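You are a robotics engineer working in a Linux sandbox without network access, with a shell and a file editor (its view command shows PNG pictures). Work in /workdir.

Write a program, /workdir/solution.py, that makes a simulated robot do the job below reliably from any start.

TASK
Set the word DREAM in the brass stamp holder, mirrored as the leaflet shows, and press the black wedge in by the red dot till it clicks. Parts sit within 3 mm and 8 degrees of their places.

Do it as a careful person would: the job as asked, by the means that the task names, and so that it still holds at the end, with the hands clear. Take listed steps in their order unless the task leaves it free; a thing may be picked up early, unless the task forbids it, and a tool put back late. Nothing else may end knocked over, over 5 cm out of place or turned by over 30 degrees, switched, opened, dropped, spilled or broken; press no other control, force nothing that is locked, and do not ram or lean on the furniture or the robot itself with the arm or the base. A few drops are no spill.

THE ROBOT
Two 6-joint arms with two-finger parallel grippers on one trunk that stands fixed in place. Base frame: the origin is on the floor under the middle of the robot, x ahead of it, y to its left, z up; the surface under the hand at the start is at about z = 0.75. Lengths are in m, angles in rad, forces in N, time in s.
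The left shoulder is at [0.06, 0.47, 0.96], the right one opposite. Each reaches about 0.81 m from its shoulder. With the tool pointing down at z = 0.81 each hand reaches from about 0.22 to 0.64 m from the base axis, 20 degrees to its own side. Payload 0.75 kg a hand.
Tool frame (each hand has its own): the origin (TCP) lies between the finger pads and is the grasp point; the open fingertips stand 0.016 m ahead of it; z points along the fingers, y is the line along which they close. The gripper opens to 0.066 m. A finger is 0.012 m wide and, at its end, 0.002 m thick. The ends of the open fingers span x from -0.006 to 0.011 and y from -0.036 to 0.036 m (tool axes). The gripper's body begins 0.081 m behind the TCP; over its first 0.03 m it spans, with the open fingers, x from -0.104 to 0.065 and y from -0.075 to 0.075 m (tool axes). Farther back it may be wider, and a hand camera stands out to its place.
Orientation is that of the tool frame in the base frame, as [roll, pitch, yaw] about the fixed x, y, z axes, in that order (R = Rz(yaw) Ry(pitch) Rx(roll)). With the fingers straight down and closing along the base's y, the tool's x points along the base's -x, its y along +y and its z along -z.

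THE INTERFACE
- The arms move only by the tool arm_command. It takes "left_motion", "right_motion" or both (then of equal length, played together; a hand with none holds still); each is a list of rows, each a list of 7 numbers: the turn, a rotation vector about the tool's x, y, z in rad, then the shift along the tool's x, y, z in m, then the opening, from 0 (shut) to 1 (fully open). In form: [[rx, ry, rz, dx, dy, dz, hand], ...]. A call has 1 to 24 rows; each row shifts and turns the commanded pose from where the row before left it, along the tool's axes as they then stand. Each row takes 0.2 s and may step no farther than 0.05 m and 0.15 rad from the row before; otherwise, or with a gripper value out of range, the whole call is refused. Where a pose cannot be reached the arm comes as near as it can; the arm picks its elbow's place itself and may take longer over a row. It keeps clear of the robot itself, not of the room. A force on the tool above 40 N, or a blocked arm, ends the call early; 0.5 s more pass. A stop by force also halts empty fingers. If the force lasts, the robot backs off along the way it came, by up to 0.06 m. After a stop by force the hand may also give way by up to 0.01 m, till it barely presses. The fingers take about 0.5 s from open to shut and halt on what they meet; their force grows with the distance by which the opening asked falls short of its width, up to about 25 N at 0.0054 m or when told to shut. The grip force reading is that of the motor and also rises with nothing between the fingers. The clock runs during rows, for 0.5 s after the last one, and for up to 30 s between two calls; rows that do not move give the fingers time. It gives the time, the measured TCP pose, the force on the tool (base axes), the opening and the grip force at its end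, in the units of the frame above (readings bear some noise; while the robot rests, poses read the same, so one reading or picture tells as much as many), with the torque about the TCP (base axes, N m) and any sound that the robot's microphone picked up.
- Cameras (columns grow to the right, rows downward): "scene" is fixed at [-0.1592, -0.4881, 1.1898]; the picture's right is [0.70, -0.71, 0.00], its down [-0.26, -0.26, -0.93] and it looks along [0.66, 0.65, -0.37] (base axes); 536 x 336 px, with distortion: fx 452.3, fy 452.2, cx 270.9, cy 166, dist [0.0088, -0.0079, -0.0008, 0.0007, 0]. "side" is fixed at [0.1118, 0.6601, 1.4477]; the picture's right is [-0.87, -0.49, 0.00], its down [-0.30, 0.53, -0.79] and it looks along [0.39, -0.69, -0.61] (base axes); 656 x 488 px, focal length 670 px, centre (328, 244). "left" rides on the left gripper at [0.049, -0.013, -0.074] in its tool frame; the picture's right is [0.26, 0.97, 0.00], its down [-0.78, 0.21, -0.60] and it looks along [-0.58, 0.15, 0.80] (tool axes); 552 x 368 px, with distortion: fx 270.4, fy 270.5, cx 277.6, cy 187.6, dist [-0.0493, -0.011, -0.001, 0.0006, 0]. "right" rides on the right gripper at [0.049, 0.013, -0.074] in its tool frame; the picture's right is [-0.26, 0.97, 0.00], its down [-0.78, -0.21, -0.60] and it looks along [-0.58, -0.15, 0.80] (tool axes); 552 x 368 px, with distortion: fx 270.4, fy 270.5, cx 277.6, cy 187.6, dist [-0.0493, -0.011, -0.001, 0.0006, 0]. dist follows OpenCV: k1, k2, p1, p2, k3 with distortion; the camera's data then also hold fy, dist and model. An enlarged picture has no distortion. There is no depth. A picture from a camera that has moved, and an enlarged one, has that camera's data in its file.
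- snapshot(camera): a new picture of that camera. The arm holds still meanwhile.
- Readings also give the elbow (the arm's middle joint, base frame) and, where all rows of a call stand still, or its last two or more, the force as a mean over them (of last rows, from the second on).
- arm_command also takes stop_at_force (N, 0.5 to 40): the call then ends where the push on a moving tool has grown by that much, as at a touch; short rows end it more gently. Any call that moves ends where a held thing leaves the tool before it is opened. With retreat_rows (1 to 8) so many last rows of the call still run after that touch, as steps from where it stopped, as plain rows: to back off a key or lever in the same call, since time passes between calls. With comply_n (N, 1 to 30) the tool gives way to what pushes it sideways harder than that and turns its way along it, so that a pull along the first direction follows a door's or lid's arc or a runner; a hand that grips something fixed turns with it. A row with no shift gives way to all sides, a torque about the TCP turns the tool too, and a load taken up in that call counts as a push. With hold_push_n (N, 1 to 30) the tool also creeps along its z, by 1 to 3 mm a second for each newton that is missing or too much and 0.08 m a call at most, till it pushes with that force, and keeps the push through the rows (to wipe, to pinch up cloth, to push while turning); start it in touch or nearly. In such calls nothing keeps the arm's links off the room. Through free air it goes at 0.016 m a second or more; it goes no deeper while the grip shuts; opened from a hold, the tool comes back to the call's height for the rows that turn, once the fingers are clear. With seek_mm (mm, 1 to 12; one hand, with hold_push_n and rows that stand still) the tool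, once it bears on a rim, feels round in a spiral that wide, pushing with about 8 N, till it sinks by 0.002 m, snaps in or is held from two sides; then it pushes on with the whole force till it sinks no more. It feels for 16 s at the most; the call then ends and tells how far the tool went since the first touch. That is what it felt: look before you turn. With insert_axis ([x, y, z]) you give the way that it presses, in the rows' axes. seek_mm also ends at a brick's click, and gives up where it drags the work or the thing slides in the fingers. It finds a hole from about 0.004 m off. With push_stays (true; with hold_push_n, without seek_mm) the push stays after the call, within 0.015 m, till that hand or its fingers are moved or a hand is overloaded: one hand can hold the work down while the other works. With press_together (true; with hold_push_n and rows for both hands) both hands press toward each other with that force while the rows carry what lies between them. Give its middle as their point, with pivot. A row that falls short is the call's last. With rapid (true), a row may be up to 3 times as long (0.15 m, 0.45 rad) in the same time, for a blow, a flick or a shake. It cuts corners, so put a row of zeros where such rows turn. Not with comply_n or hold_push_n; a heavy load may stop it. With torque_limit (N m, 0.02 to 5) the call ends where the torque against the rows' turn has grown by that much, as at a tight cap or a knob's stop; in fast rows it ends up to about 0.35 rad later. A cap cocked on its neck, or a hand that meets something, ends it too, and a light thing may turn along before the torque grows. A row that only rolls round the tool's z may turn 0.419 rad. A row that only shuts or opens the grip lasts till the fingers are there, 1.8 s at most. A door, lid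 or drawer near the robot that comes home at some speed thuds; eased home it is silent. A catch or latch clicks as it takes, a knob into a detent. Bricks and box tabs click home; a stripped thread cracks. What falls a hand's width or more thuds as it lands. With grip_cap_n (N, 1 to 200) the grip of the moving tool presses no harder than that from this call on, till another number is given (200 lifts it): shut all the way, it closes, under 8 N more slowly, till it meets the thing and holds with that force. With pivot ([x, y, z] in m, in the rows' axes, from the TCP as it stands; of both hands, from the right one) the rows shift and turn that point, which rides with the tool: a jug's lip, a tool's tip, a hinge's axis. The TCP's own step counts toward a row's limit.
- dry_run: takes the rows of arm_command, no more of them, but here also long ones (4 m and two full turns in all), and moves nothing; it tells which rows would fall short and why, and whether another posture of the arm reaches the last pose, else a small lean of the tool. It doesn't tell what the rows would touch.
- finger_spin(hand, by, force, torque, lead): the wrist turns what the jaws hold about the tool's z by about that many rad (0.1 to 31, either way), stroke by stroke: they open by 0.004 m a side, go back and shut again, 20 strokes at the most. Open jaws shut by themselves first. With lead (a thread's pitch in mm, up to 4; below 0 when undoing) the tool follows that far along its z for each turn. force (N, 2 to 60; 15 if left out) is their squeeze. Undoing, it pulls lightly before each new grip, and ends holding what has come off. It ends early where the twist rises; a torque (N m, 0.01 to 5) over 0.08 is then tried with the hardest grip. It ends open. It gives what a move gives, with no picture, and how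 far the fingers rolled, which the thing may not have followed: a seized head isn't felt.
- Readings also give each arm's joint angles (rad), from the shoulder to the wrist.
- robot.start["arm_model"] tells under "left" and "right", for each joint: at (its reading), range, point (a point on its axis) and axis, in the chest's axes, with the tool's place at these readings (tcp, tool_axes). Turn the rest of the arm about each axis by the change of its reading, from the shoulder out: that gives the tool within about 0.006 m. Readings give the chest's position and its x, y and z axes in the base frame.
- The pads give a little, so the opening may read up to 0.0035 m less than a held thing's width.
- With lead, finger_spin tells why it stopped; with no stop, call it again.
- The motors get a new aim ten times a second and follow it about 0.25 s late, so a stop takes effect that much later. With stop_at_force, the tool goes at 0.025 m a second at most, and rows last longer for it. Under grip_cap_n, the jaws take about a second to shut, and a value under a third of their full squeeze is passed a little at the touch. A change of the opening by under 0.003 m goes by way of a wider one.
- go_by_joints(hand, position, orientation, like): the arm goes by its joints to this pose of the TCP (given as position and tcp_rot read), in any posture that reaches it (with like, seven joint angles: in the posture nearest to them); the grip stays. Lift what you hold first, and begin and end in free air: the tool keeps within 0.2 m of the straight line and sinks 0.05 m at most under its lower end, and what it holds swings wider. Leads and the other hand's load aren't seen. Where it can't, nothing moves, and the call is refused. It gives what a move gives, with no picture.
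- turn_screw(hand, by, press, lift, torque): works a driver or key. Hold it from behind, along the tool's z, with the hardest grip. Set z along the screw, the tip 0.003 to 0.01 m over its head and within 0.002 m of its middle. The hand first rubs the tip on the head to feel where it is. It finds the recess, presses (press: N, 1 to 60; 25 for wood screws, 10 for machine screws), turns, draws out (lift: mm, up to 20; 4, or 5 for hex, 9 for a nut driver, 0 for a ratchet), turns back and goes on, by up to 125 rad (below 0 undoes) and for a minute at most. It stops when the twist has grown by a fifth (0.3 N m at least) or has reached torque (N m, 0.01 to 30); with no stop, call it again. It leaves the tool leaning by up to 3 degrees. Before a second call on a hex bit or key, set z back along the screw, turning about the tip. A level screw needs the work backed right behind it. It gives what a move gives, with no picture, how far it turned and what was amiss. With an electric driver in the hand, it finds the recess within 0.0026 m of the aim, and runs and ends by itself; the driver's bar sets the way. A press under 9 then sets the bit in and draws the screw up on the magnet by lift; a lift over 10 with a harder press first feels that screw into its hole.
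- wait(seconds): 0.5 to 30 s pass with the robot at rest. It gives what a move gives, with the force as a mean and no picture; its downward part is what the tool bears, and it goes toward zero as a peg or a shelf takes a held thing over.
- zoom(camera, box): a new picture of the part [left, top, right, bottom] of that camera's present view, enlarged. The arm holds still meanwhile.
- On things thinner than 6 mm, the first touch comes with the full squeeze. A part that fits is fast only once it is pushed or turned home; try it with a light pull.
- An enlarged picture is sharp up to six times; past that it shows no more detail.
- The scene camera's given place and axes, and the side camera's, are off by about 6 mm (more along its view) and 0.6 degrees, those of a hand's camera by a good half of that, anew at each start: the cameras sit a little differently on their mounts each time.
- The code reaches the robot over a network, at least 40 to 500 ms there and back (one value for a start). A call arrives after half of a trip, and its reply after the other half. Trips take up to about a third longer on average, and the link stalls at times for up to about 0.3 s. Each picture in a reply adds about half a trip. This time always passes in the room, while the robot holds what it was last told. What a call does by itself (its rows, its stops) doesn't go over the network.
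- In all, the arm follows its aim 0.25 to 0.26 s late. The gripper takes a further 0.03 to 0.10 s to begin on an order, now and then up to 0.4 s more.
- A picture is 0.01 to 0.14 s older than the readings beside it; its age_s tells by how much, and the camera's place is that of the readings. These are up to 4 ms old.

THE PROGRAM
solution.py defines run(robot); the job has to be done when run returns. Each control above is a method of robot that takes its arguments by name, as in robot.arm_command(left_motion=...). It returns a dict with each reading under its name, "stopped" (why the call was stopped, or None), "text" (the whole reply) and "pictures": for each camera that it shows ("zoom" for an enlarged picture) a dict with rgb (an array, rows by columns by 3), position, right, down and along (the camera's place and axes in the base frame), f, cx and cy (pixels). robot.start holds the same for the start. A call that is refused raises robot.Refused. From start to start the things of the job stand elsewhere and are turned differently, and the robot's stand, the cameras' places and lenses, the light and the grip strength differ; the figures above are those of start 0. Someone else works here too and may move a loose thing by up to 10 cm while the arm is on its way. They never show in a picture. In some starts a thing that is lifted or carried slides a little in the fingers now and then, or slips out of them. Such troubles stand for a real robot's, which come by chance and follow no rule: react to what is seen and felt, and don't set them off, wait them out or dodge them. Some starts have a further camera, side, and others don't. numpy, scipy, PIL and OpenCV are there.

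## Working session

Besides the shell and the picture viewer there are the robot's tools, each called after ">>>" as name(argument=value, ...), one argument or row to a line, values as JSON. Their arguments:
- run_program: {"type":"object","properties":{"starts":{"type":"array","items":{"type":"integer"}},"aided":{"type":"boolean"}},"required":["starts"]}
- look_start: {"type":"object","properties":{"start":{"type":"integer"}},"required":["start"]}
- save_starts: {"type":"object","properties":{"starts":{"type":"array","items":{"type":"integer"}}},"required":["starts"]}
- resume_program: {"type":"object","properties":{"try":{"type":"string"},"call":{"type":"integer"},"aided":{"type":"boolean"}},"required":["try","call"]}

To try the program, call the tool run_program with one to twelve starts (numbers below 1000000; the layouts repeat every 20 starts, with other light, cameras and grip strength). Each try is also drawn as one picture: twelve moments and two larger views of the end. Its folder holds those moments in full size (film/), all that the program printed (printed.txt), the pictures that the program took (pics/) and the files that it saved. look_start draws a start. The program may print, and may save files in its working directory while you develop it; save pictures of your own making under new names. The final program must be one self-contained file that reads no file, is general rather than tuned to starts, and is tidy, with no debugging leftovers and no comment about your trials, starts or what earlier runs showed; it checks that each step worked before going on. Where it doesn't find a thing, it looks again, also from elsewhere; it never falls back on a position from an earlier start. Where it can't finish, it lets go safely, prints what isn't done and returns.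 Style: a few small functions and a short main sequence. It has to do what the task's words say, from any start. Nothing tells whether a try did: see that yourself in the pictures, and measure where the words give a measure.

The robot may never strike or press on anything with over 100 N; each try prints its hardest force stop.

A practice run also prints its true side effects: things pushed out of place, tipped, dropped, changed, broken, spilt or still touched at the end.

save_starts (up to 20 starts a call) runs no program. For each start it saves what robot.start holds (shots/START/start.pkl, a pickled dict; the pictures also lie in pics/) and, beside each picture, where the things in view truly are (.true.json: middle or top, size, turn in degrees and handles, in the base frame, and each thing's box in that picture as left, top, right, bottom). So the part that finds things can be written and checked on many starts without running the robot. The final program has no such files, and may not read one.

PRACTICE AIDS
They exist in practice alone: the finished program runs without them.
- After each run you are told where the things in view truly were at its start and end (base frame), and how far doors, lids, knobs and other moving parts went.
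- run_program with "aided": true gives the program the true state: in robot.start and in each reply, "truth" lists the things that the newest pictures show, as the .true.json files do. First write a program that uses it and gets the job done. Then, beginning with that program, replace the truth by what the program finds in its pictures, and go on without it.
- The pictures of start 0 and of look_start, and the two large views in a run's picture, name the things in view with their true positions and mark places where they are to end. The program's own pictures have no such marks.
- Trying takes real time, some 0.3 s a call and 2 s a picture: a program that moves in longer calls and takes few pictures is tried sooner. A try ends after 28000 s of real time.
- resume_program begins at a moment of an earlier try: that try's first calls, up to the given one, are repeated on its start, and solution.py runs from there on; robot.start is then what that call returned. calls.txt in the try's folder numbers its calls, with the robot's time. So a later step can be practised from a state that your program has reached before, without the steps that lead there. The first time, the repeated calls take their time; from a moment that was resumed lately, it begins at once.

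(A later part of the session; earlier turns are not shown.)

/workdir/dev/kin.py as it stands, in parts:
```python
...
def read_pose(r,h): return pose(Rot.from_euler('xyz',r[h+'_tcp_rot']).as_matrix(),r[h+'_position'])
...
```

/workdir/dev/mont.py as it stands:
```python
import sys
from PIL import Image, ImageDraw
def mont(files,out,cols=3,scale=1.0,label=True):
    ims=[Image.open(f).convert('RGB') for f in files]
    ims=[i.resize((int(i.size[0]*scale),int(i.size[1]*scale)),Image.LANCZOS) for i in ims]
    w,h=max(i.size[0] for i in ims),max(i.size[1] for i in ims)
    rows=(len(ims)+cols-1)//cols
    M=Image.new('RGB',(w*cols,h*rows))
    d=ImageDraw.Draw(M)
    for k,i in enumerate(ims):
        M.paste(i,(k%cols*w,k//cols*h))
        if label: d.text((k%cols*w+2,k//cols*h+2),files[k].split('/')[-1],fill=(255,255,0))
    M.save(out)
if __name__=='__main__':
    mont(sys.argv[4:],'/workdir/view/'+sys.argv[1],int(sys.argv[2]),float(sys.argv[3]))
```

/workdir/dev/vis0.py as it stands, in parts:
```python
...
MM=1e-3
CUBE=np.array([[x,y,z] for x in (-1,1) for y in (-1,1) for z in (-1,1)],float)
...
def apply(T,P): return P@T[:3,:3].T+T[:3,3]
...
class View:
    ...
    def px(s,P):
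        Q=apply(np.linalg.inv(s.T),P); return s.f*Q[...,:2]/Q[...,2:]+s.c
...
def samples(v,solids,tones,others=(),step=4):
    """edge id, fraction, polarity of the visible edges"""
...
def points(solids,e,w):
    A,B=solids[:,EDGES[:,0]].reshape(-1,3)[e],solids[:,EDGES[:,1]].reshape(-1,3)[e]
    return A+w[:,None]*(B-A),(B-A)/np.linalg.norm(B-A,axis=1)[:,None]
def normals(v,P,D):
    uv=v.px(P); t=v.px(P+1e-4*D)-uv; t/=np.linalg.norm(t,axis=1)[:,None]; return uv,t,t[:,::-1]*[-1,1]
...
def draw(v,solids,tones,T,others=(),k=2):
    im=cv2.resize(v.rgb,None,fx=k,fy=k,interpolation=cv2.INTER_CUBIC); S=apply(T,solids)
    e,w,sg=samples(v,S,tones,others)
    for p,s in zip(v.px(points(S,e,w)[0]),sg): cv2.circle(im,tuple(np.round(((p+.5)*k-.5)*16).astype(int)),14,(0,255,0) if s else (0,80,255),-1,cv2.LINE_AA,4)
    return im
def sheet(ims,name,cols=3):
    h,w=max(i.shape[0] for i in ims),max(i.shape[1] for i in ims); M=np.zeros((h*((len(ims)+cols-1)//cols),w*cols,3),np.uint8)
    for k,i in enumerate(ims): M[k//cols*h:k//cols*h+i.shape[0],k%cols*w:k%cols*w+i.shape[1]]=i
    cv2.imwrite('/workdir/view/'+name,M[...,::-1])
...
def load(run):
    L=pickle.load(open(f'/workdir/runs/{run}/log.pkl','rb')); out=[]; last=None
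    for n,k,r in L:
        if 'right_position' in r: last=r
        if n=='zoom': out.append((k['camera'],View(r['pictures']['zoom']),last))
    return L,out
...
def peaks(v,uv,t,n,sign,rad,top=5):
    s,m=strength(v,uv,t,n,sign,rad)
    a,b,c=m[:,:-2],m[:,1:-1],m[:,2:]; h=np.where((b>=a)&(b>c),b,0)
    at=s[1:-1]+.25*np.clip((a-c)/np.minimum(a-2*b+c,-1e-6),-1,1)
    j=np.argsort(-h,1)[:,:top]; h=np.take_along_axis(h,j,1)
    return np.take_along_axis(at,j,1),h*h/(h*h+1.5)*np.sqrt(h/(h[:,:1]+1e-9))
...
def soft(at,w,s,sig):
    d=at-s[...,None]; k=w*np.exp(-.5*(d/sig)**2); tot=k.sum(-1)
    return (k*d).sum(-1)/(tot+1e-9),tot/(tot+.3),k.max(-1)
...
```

View /workdir/view/a.png

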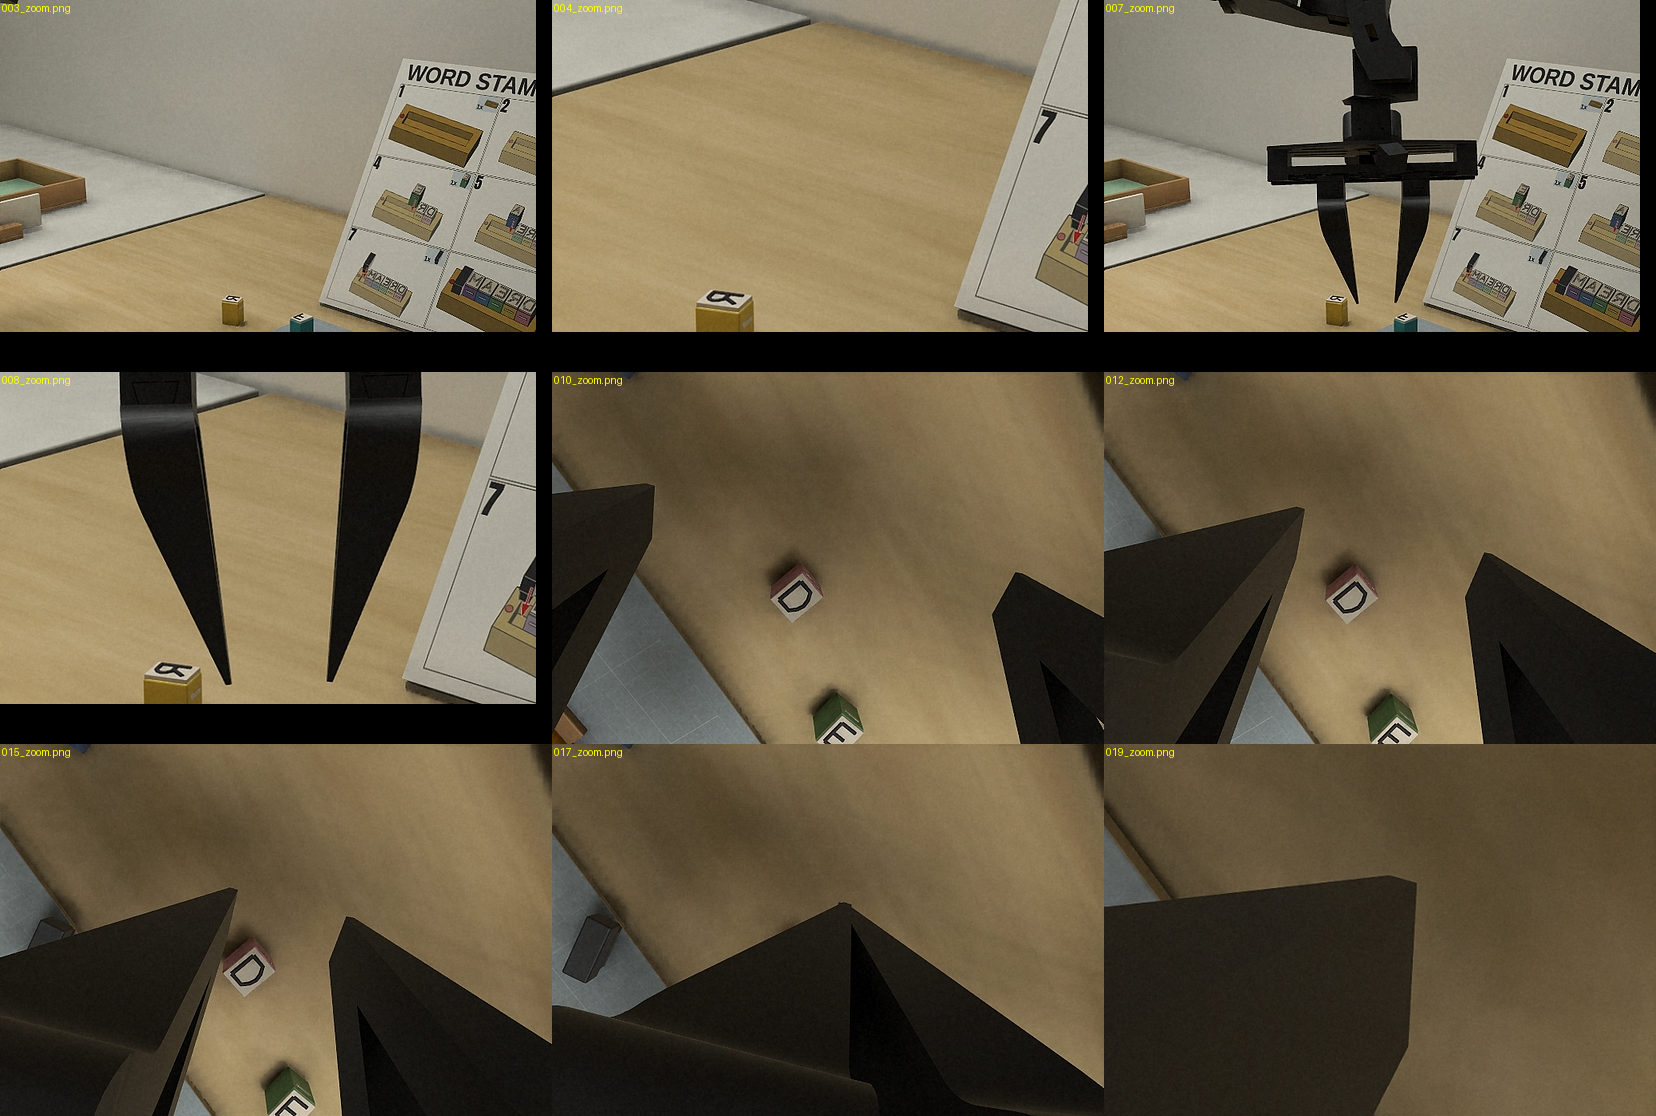

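View /workdir/view/b.png

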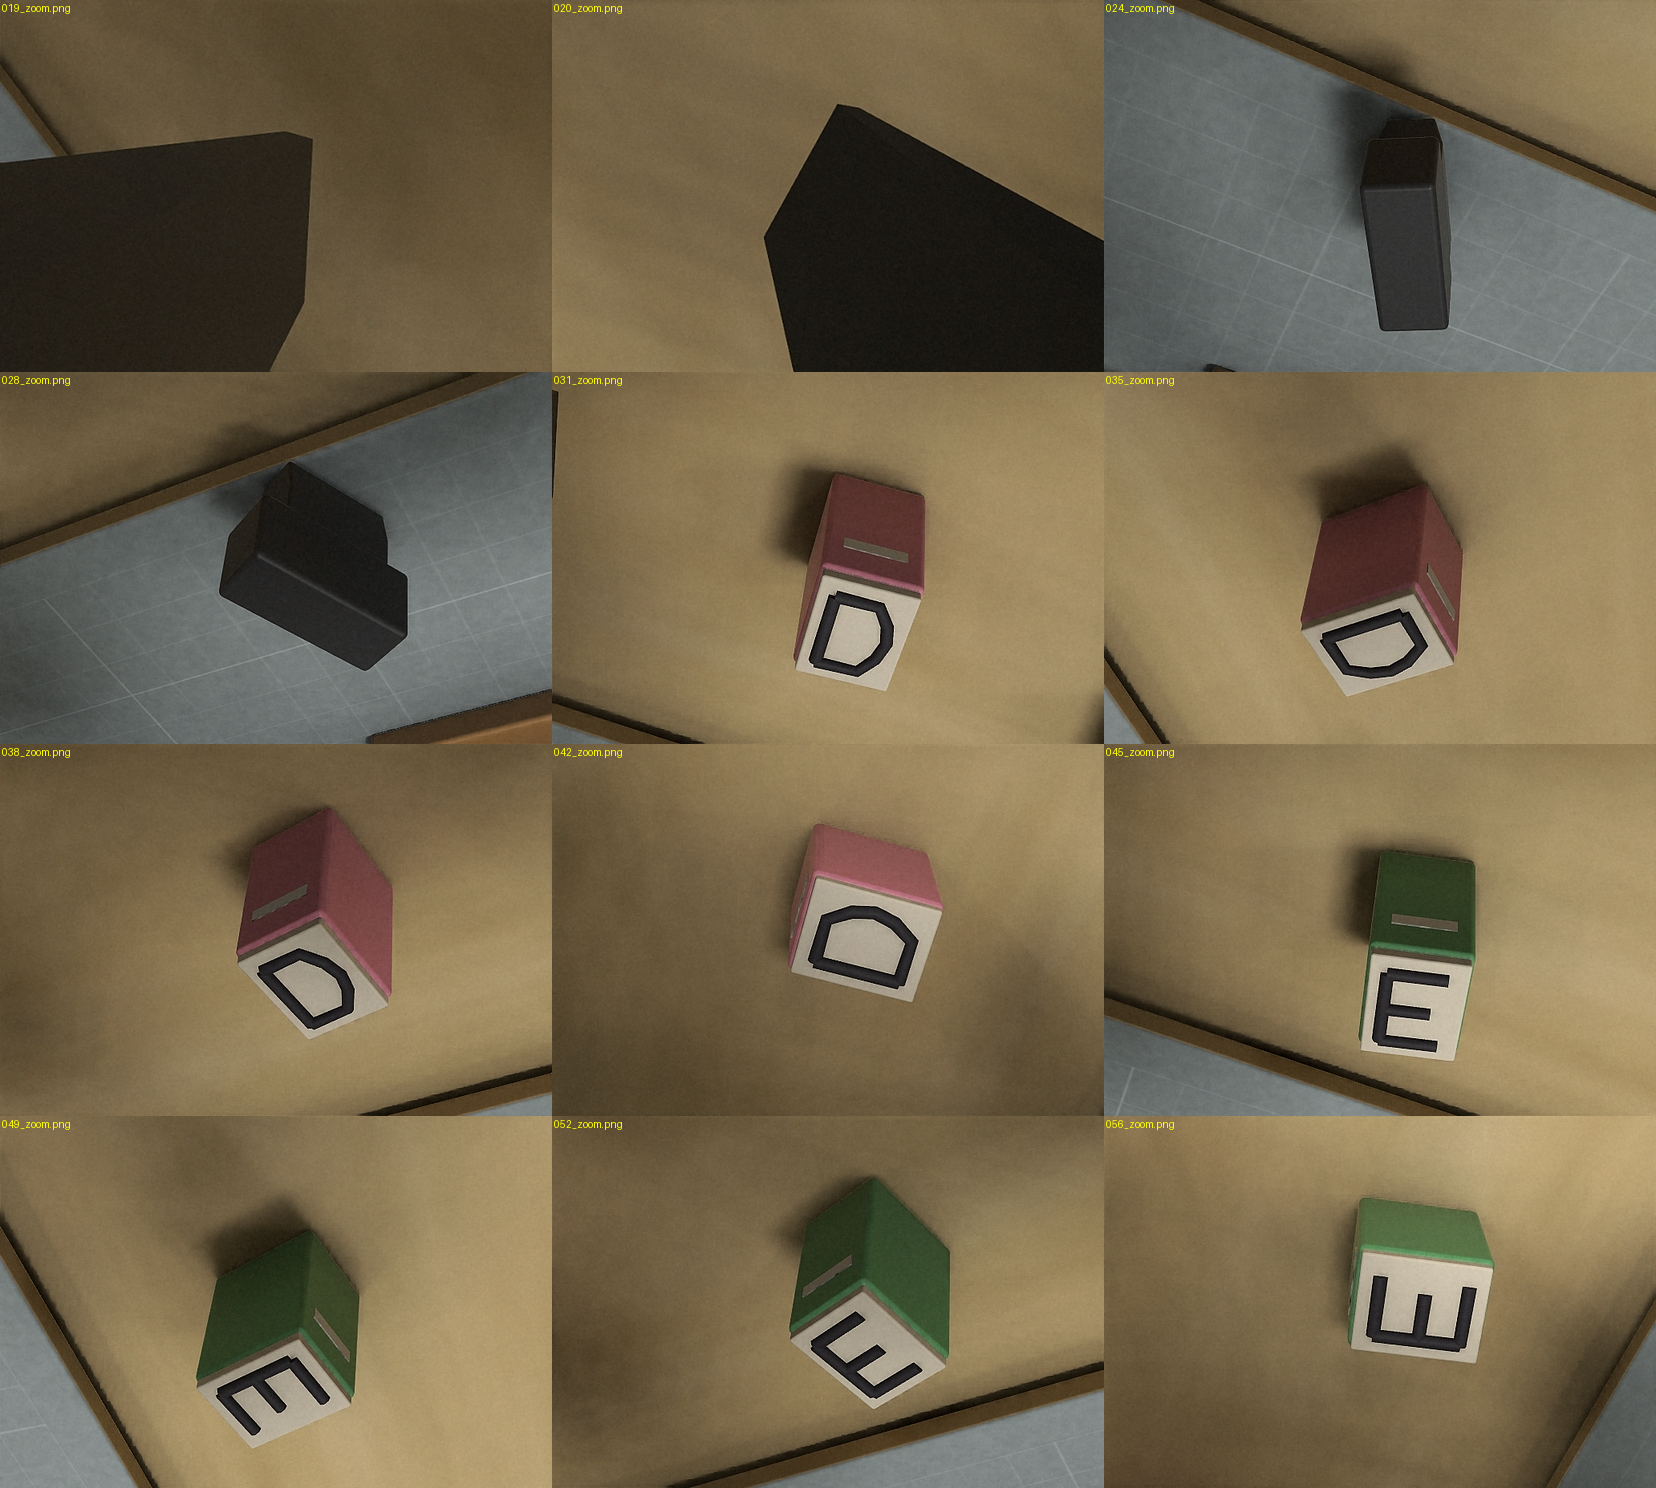

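```bash
cd /workdir; cat > dev/t7.py <<'E'
from vis0 import *
L,Zs=load('006_start0'); ims=[]
for i in (10,11):
    v=Zs[i][1]; im=v.rgb[60:340,190:430].astype(np.float32); im=255*(np.clip(im/110,0,1))**.8
    ims.append(cv2.resize(im.astype(np.uint8),None,fx=3,fy=3,interpolation=cv2.INTER_CUBIC))
sheet(ims,'a.png',2)
E
cd dev; python3 t7.py; ls ../runs/002_start0/pics | head -30
```

```text
000_left.json
000_left.png
000_right.json
000_right.png
000_scene.json
000_scene.png
000_side.json
000_side.png
001_zoom.json
001_zoom.png
002_zoom.json
002_zoom.png
003_zoom.json
003_zoom.png
004_zoom.json
004_zoom.png
005_zoom.json
005_zoom.png
006_zoom.json
006_zoom.png
007_zoom.json
007_zoom.png
008_zoom.json
008_zoom.png
009_zoom.json
009_zoom.png
010_zoom.json
010_zoom.png
011_zoom.json
011_zoom.png
```

View /workdir/view/a.png

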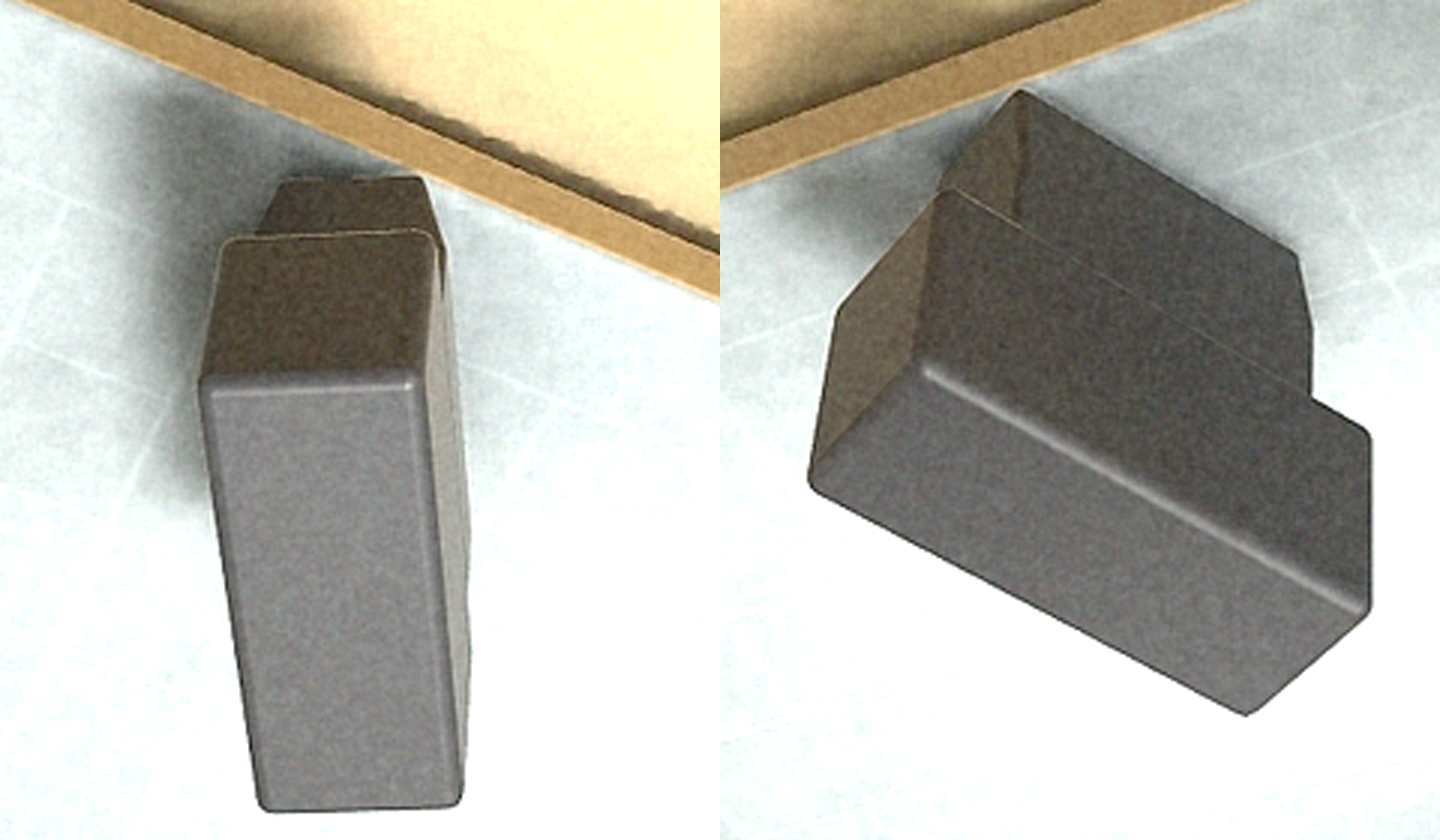

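```bash
cd /workdir; ls start0/pics shots/0/pics pics; python3 -c "
import json
d=json.load(open('shots/0/pics/000_side.true.json'))
print({k:v for k,v in d.items() if k!='things'})
for t in d['things']: print(t)
"; python3 -c "
from PIL import Image
im=Image.open('start0/pics/000_side.png'); print(im.size)
"
```

```text
pics:

shots/0/pics:
000_left.json
000_left.png
000_left.true.json
000_right.json
000_right.png
000_right.true.json
000_scene.json
000_scene.png
000_scene.true.json
000_side.json
000_side.png
000_side.true.json

start0/pics:
000_left.json
000_left.png
000_right.json
000_right.png
000_scene.json
000_scene.png
000_side.json
000_side.png
{'time_s': 0.0}
{'name': 'pink letter block', 'centre': [0.344, 0.025, 0.765], 'size': [0.016, 0.02, 0.03], 'yaw': -82.0, 'tilt': 0, 'foot_top_z': [0.75, 0.78], 'box': [393, 331, 411, 356]}
{'name': 'yellow letter block', 'centre': [0.545, 0.279, 0.765], 'size': [0.016, 0.02, 0.03], 'yaw': 24.0, 'tilt': 0, 'foot_top_z': [0.75, 0.78], 'box': [162, 401, 181, 428]}
{'name': 'green letter block', 'centre': [0.363, 0.096, 0.765], 'size': [0.016, 0.02, 0.03], 'yaw': -74.0, 'tilt': 0, 'foot_top_z': [0.75, 0.78], 'box': [358, 360, 375, 385]}
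{'name': 'blue letter block', 'centre': [0.349, -0.106, 0.765], 'size': [0.016, 0.02, 0.03], 'yaw': -71.0, 'tilt': 0, 'foot_top_z': [0.75, 0.78], 'box': [426, 278, 441, 300]}
{'name': 'purple letter block', 'centre': [0.484, -0.105, 0.773], 'size': [0.016, 0.02, 0.03], 'yaw': -45.0, 'tilt': 0, 'foot_top_z': [0.758, 0.788], 'box': [349, 247, 363, 269]}
{'name': 'locking wedge', 'centre': [0.415, -0.032, 0.771], 'size': [0.011, 0.028, 0.027], 'yaw': -61.0, 'tilt': 0, 'foot_top_z': [0.758, 0.785], 'box': [365, 290, 384, 308]}
{'name': 'orange letter block', 'centre': [0.46, 0.115, 0.773], 'size': [0.016, 0.02, 0.03], 'yaw': -90.0, 'tilt': 0, 'foot_top_z': [0.758, 0.788], 'box': [288, 338, 306, 364]}
{'name': 'red letter block', 'centre': [0.545, -0.195, 0.773], 'size': [0.016, 0.02, 0.03], 'yaw': -90.0, 'tilt': 0, 'foot_top_z': [0.758, 0.788], 'box': [342, 209, 356, 229]}
{'name': 'brass stamp holder', 'centre': [0.505, -0.01, 0.77], 'size': [0.112, 0.039, 0.024], 'yaw': -90.0, 'tilt': 0, 'foot_top_z': [0.758, 0.782], 'box': [284, 259, 343, 321]}
{'name': 'lettering board', 'centre': [0.505, -0.01, 0.757], 'size': [0.46, 0.2, 0.015], 'yaw': -90.0, 'tilt': 0, 'foot_top_z': [0.75, 0.765], 'box': [166, 204, 433, 431]}
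{'name': 'teal letter block', 'centre': [0.545, 0.175, 0.773], 'size': [0.016, 0.02, 0.03], 'yaw': 90.0, 'tilt': 0, 'foot_top_z': [0.758, 0.788], 'box': [210, 343, 231, 370]}
(656, 488)
```

View /workdir/start0/pics/000_side.png

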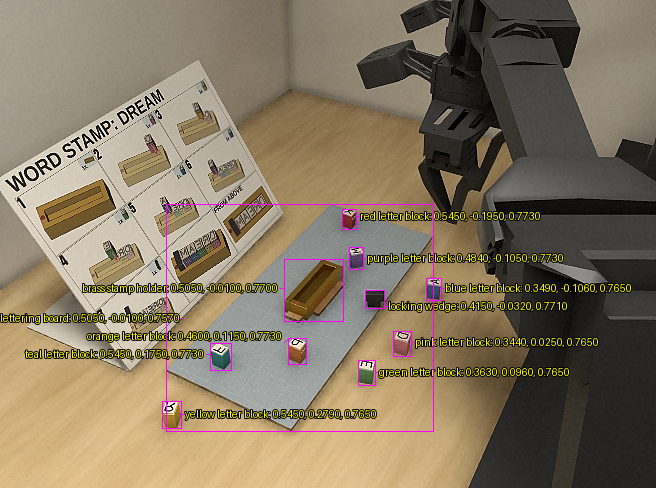

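```bash
cd /workdir; P=runs/002_start0/pics; python3 dev/mont.py a.png 4 .7 $(ls $P/*zoom.png)
```

```text
(no output)
```

View /workdir/view/a.png

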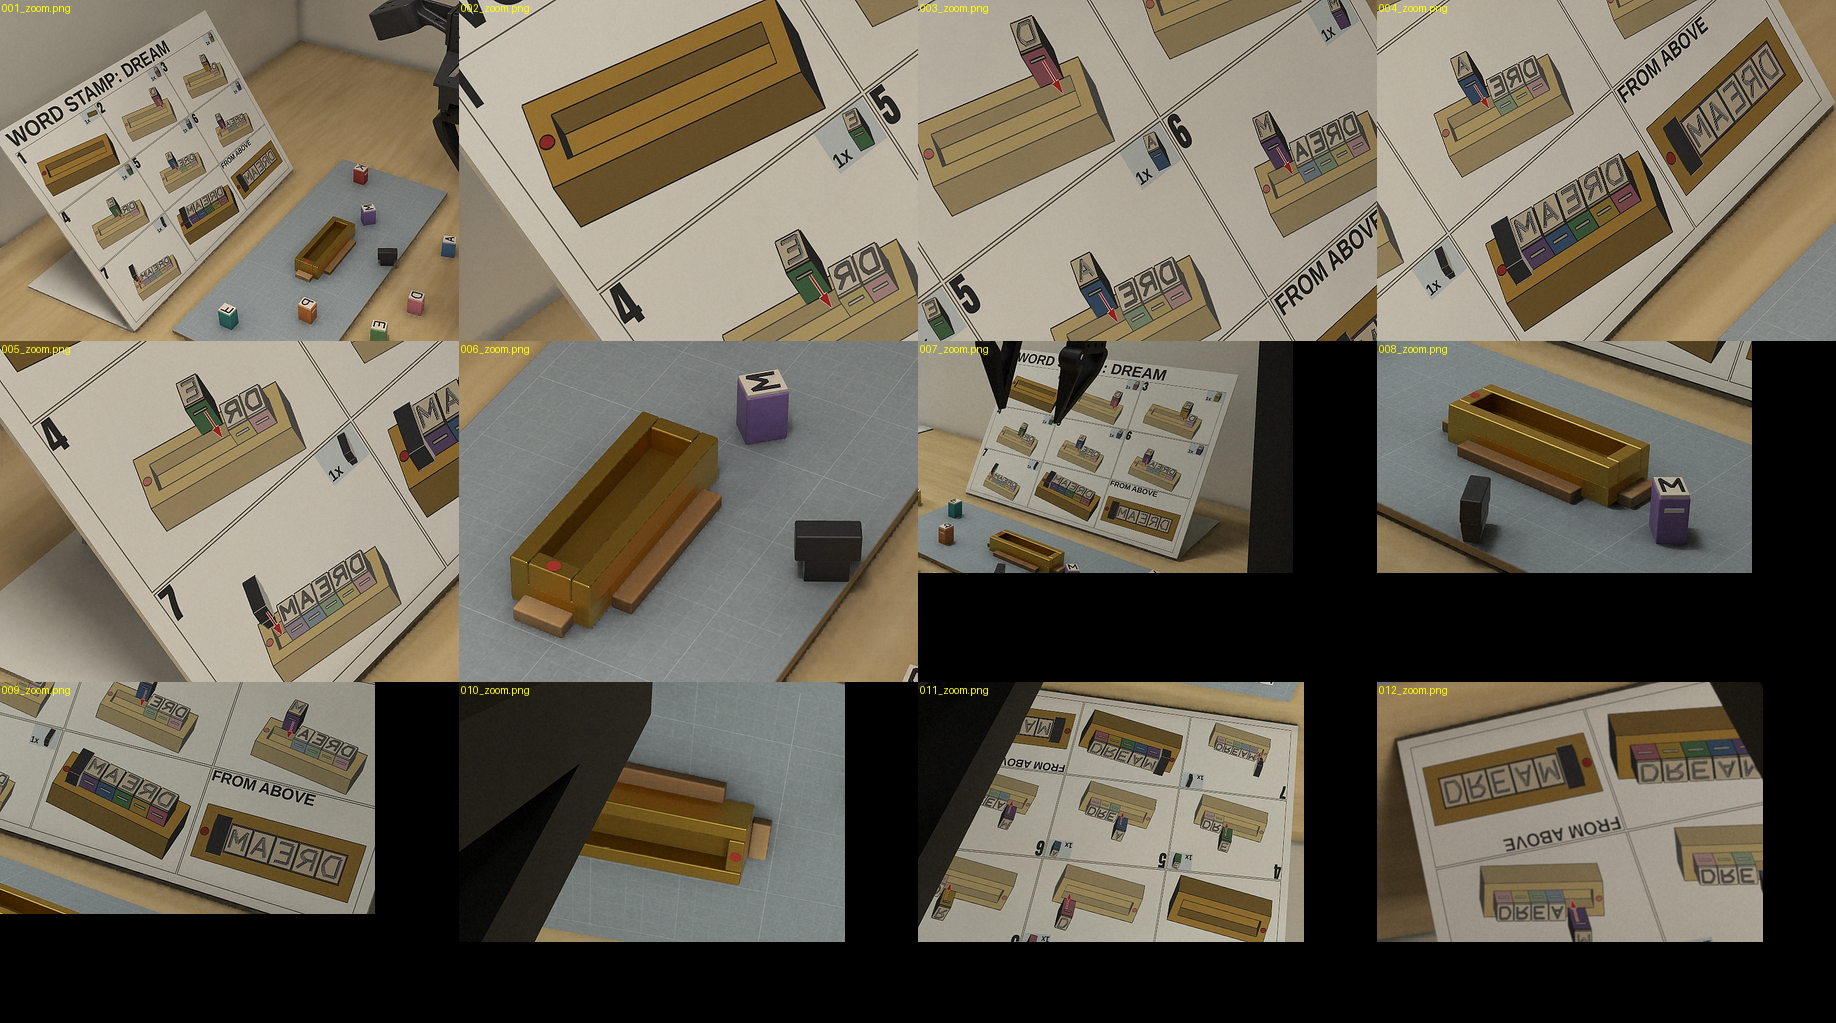

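```bash
cd /workdir/dev; cat > t8.py <<'E'
from vis0 import *
im=cv2.imread('../runs/002_start0/pics/004_zoom.png')[...,::-1]
g=im.astype(float); m=((g[...,0]-g[...,2])>45)&(g.sum(-1)<330)
n,lab,st,c=cv2.connectedComponentsWithStats(m.astype(np.uint8))
k=lab[int(165/0.7*0+250),410] if 0 else np.argmin([np.hypot(*(cc-[497,150]))+(1e4 if s[4]<1500 else 0) for cc,s in zip(c,st)])
P=np.argwhere(lab==k)[:,::-1]; h=cv2.convexHull(P.astype(np.int32)); q=cv2.approxPolyDP(h,6,True)[:,0]; print(q)
q=q[np.argsort(np.arctan2(*(q-q.mean(0)).T[::-1]))]; print(q)
K=14
for r in range(4):
    qq=np.roll(q,r,0)
    if np.linalg.norm(qq[0]-qq[1])>np.linalg.norm(qq[1]-qq[2]) and qq[0][0]<qq[1][0]: break
H=cv2.getPerspectiveTransform(np.float32(qq),np.float32([(-55.8,-19.2),(55.8,-19.2),(55.8,19.2),(-55.8,19.2)])*K+np.float32([850,320]))
o=cv2.warpPerspective(np.ascontiguousarray(im),H,(1700,640),flags=cv2.INTER_CUBIC)
for x in range(-60,61):
    cv2.line(o,(850+x*K,100 if x%5 else 80),(850+x*K,150),(0,0,255),1)
    if x%5==0: cv2.putText(o,str(x),(835+x*K,75),0,.5,(0,0,255))
for y in range(-20,21): cv2.line(o,(1560,320+y*K),(1590 if y%5 else 1610,320+y*K),(0,0,255),1)
sheet([o],'a.png',1)
E
python3 t8.py
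```

```text
[[559  29]
 [606 116]
 [442 278]
 [386 184]]
[[559  29]
 [606 116]
 [442 278]
 [386 184]]
```

View /workdir/view/a.png

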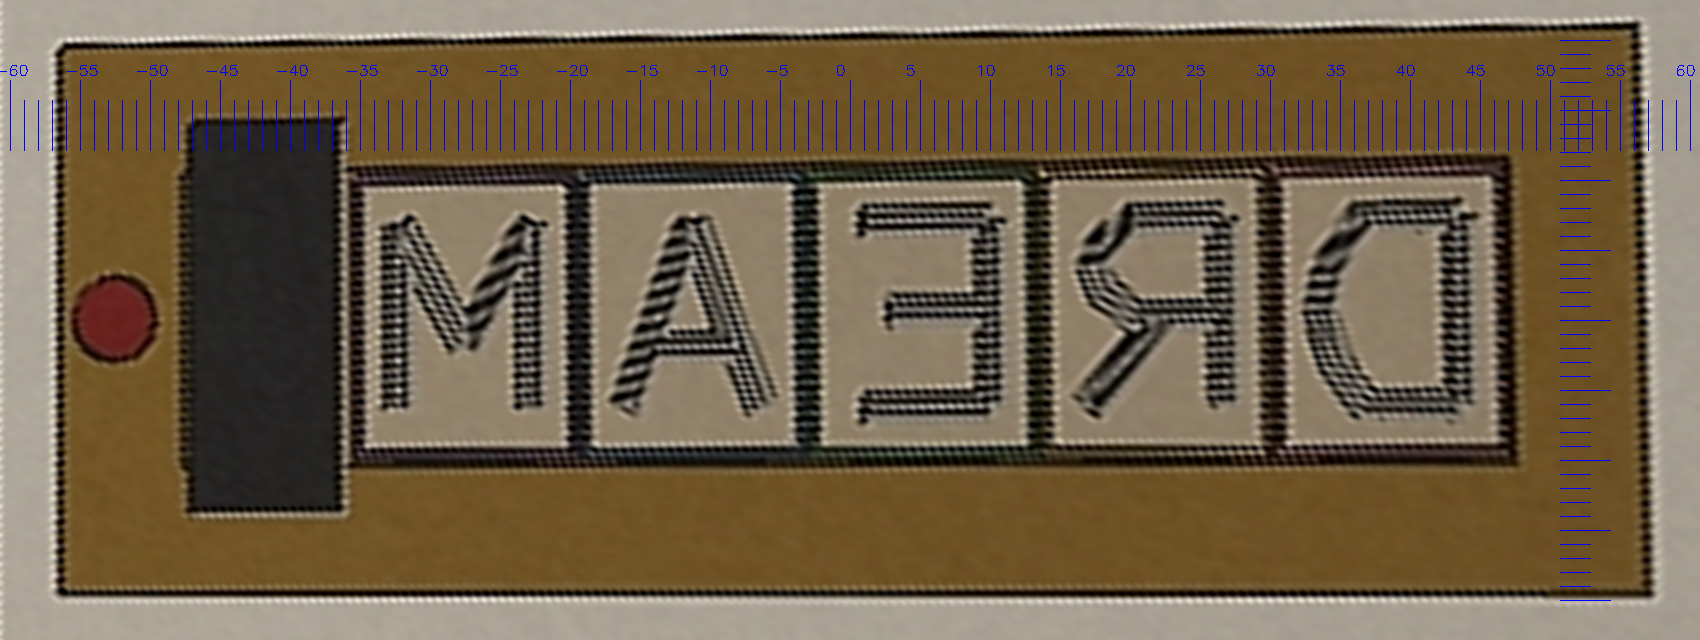

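```bash
cd /workdir
cd dev; cat > t9.py <<'E'
from vis0 import *
L,Zs=load('006_start0')
def fm(gap,xa,xb,i0,t0,xa2,xb2,i2,t2):
    S=[]
    for s in(-1,1):
        S.append([[(xb if x>0 else xa) if z>0 else (xb2 if x>0 else xa2), s*(gap/2+((i0+(y>0)*t0) if z>0 else (i2+(y>0)*t2))),16 if z>0 else -34] for x,y,z in CUBE])
    return np.array(S)*MM
p=dict(xa=-2.5,xb=9.5,i0=0,t0=1.8,xa2=-10,xb2=18,i2=4.7,t2=20)
its=[(v,r) for h,v,r in Zs[4:10]]
print([r['left_finger_gap'] for v,r in its])
ims=[]
for v,r in its:
    S=fm(r['left_finger_gap']*1e3,**p); ims.append(draw(v,S,np.zeros(2),read_pose(r,'left'),k=1))
sheet(ims,'a.png',3)
E
python3 t9.py; cd ..;  python3 dev/mont.py b.png 3 1 runs/006_start0/pics/023_left.png shots/3/pics/000_left.png shots/3/pics/000_right.png
```

```text
[0.066, 0.033, 0.02, 0.0, 0.066, 0.066]
```

View /workdir/view/a.png

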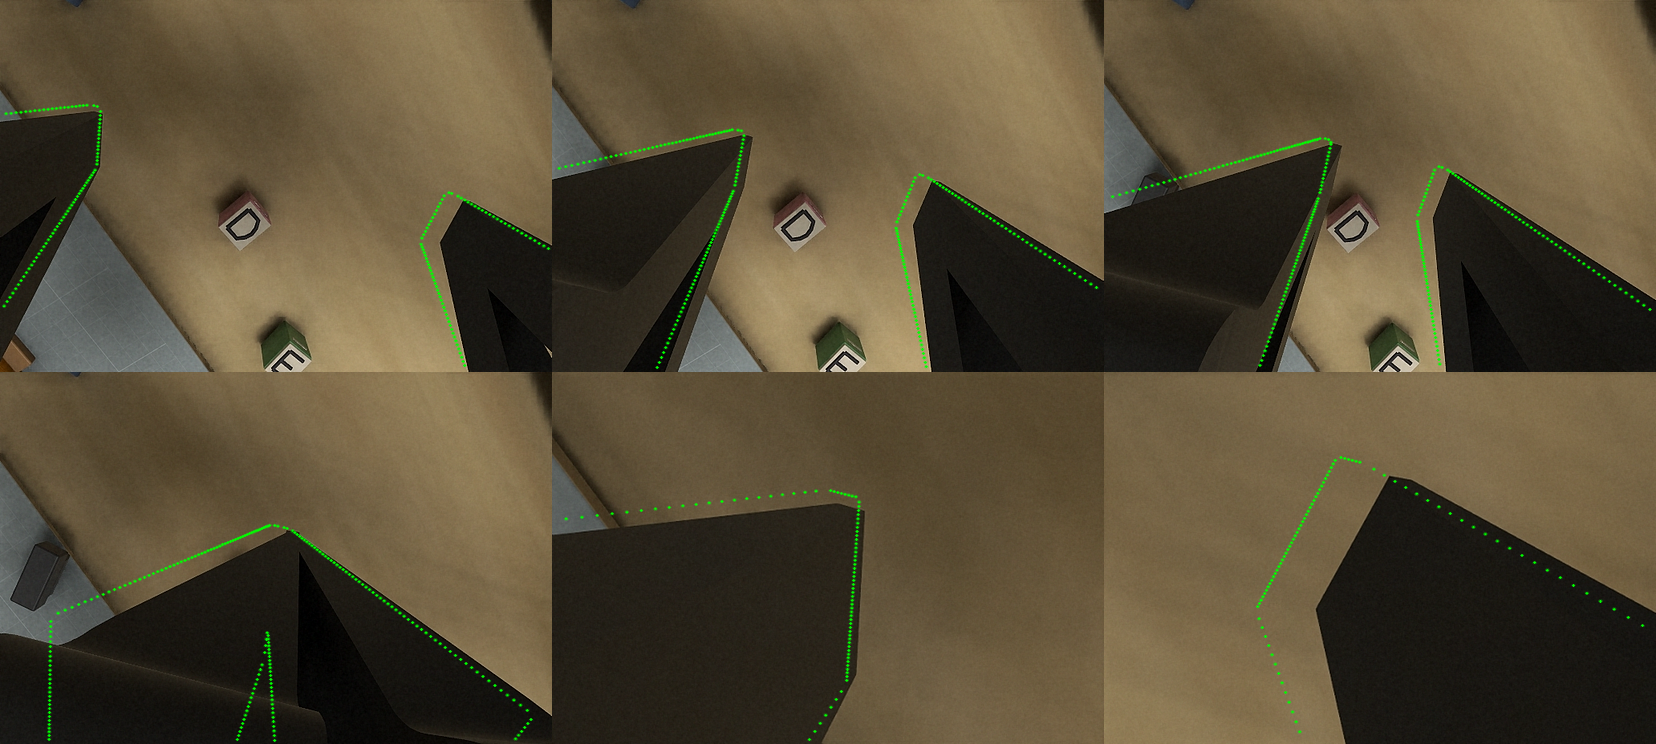

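View /workdir/view/b.png

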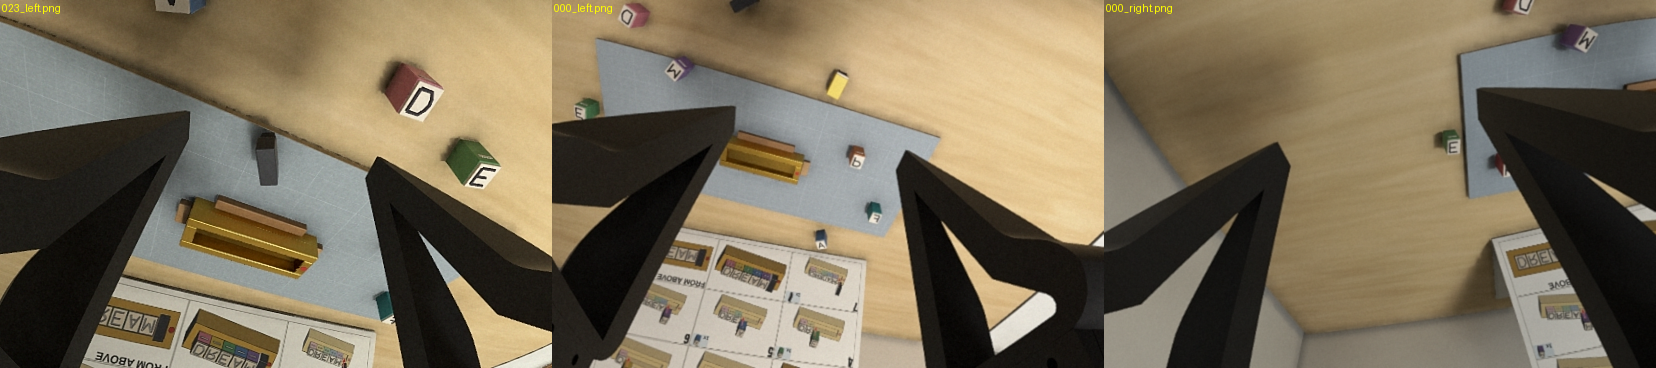

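```bash
cd /workdir/dev; cat > t9.py <<'E'
from vis0 import *
L,Zs=load('006_start0')
def fm(gap,i0,t0,xa2,xb2,i2,t2,dx,dy,dz,k,xa=-2.5,xb=9.5):
    S=[]
    for s in(-1,1):
        S.append([[dx+((xb if x>0 else xa) if z>0 else (xb2 if x>0 else xa2)), dy+s*(k*gap/2+((i0+(y>0)*t0) if z>0 else (i2+(y>0)*t2))),dz+(16 if z>0 else -14)] for x,y,z in CUBE])
    return np.array(S)*MM
p0=dict(i0=0,t0=1.8,xa2=-7,xb2=14,i2=2.8,t2=12.5,dx=-1,dy=2,dz=-1,k=1)
its=[(v,r) for h,v,r in Zs[4:10]]
def solve(p0,its,mk,rads,ps):
    names=list(p0); p=np.array([p0[n] for n in names],float); pi=p.copy()
    for rad in rads:
        H=np.diag(1/ps**2); g=(pi-p)/ps**2; rs=[]
        for it in its:
            v=it[0]; S,tn,F=mk(it,dict(zip(names,p))); e,w,sg=samples(v,S,tn,F)
            uv,t,n=normals(v,*points(S,e,w)); at,wt=peaks(v,uv,t,n,sg,rad); off,k,b=soft(at,wt,np.zeros(len(e)),rad/2.5)
            K=np.stack([np.sum((v.px(points(mk(it,dict(zip(names,p+d*1e-3)))[0],e,w)[0])-uv)*n,1)/1e-3 for d in np.eye(len(p))],1)
            H+=K.T@(K*k[:,None]); g+=K.T@(k*off); rs.append(np.sqrt((k*off**2).sum()/k.sum()))
        p=p+np.linalg.solve(H,g)
    print(np.round(rs,2),np.round(np.sqrt(np.diag(np.linalg.inv(H))),2))
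    return dict(zip(names,[float(a) for a in np.round(p,2)]))
if __name__=='__main__':
  def mk(it,p):
    r=it[1]; return apply(read_pose(r,'left'),fm(r['left_finger_gap']*1e3,**p)),np.zeros(2),()
  for fix in (1e-4,.1):
    p=solve(p0,its[:3]+its[4:],mk,(25,20,15,10,8,6,4,3,3,2,2),np.array([3]*9+[fix])); print(p)
  sheet([draw(it[0],*mk(it,p)[:2],np.eye(4),k=1) for it in its],'a.png',3)
E
python3 t9.py
```

```text
[0.74 0.76 0.83 0.8  0.19] [0.04 0.01 0.07 0.05 0.03 0.05 0.05 0.02 0.09 0.  ]
{'i0': 1.09, 't0': -0.01, 'xa2': -6.85, 'xb2': 15.52, 'i2': 1.95, 't2': 12.66, 'dx': 0.4, 'dy': 1.88, 'dz': -1.56, 'k': 1.0}
[0.68 0.72 0.72 0.7  0.43] [0.04 0.02 0.14 0.06 0.04 0.09 0.14 0.05 0.3  0.  ]
{'i0': 0.86, 't0': -0.19, 'xa2': -10.34, 'xb2': 14.62, 'i2': 2.31, 't2': 14.9, 'dx': -3.78, 'dy': 3.55, 'dz': 7.87, 'k': 1.12}
```

View /workdir/view/a.png

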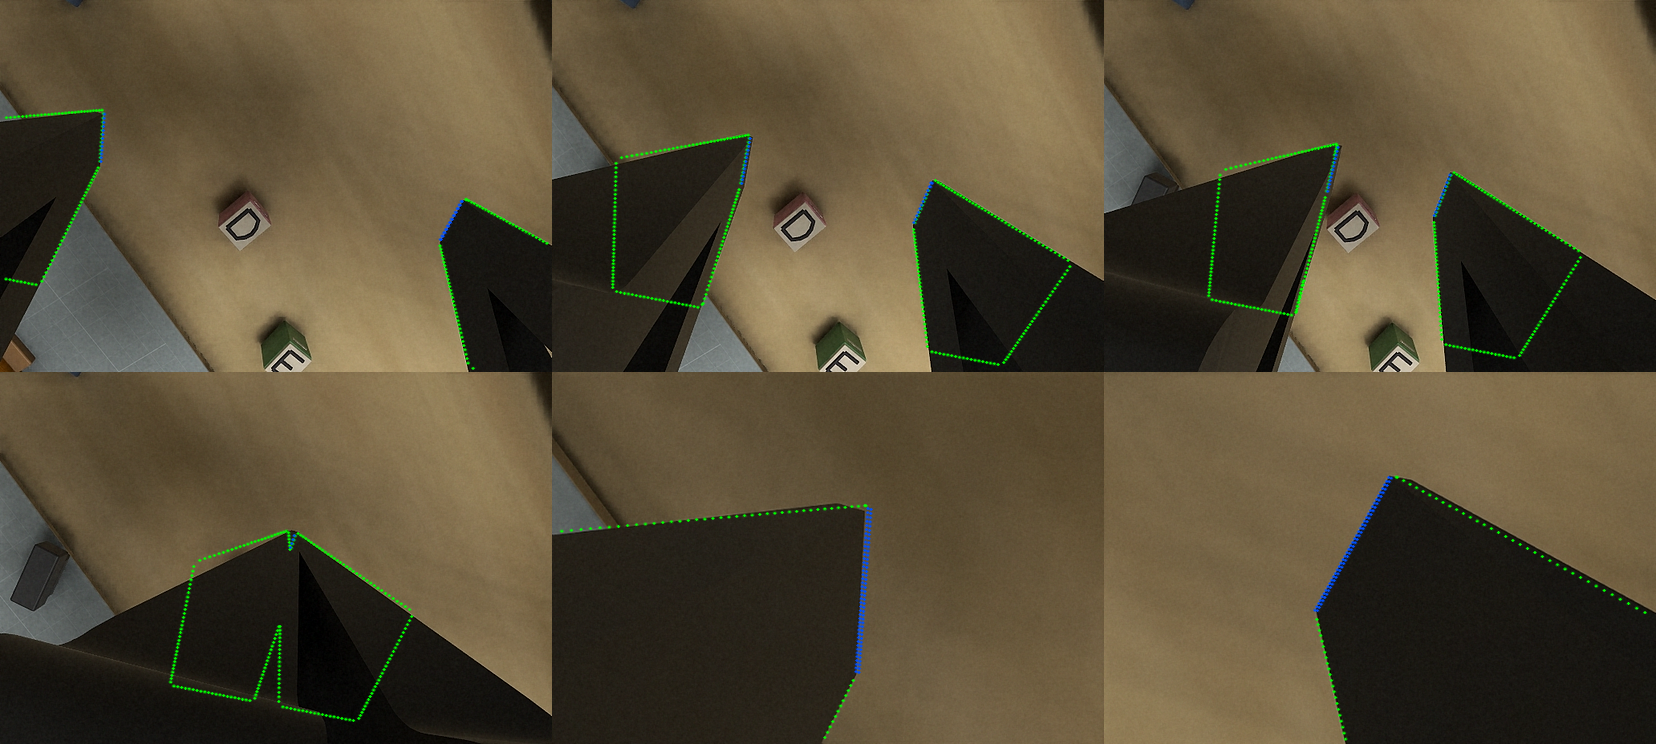

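```bash
cd /workdir/dev; cat > t10.py <<'E'
from vis0 import *
from scipy.optimize import least_squares
L,Zs=load('006_start0')
its=[(v,r) for h,v,r in Zs[4:10]]
for v,r in its:
    g=cv2.resize(v.img.mean(-1),None,fx=4,fy=4,interpolation=cv2.INTER_CUBIC); m=(g<58).astype(np.uint8)
    cs=[c for c in cv2.findContours(m,cv2.RETR_EXTERNAL,cv2.CHAIN_APPROX_NONE)[0] if cv2.contourArea(c)>1e5]
    print(r['left_finger_gap'],v.f,[((cv2.approxPolyDP(c,5,True)[:,0]+.5)/4-.5).round(0).astype(int).tolist() for c in cs])
E
python3 t10.py
```

```text
0.066 518.5 [[[463, 200], [440, 243], [468, 371], [551, 371], [551, 357], [545, 347], [551, 351], [551, 245], [476, 204]], [[0, 82], [0, 90], [21, 118], [16, 120], [0, 121], [0, 371], [14, 371], [2, 356], [11, 340], [31, 362], [34, 359], [34, 356], [14, 332], [83, 201], [155, 297], [166, 309], [151, 288], [150, 282], [144, 278], [139, 265], [128, 253], [124, 245], [114, 234], [106, 219], [102, 218], [98, 209], [85, 197], [99, 166], [102, 113], [93, 111], [29, 117], [6, 83]]]
0.033 518.5 [[[380, 180], [361, 224], [380, 371], [551, 371], [551, 280], [388, 182]], [[0, 77], [0, 86], [6, 92], [45, 144], [52, 155], [52, 160], [49, 166], [42, 169], [0, 179], [0, 371], [125, 371], [191, 187], [200, 137], [191, 134], [73, 161], [50, 143], [23, 104], [13, 93], [11, 87], [6, 84], [2, 77]]]
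0.02 518.5 [[[346, 172], [329, 217], [342, 371], [551, 371], [551, 299], [357, 176]], [[0, 77], [0, 83], [54, 157], [54, 160], [50, 162], [45, 173], [39, 176], [27, 204], [0, 213], [0, 371], [169, 371], [172, 360], [175, 361], [219, 216], [222, 215], [224, 218], [231, 219], [236, 217], [252, 202], [250, 200], [254, 195], [267, 208], [263, 198], [248, 185], [239, 184], [230, 194], [227, 193], [237, 145], [228, 143], [83, 187], [80, 183], [78, 167], [75, 165], [73, 159], [61, 151], [57, 146], [51, 144], [36, 120], [31, 116], [29, 110], [19, 100], [12, 85], [5, 78]]]
0.0 518.5 [[[0, 80], [0, 89], [49, 154], [43, 159], [41, 168], [33, 174], [11, 228], [32, 238], [43, 232], [47, 225], [52, 221], [63, 199], [66, 198], [66, 194], [71, 183], [115, 242], [77, 266], [58, 273], [17, 263], [0, 261], [0, 371], [551, 371], [551, 343], [300, 163], [298, 160], [294, 158], [287, 158], [281, 163], [235, 183], [190, 207], [120, 239], [114, 234], [110, 223], [96, 209], [95, 204], [89, 200], [88, 194], [78, 183], [75, 177], [73, 162], [69, 160], [66, 154], [52, 146], [37, 129], [37, 125], [7, 86], [5, 82]]]
0.066 1604.2 [[[0, 53], [0, 81], [56, 155], [50, 157], [0, 163], [0, 371], [270, 371], [304, 302], [312, 139], [283, 131], [75, 154], [66, 137], [55, 126], [55, 123], [37, 102], [35, 96], [31, 94], [27, 85], [19, 77], [10, 61], [3, 53]]]
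0.066 1619.3 [[[285, 104], [212, 236], [241, 371], [551, 371], [551, 240], [309, 108]]]
```

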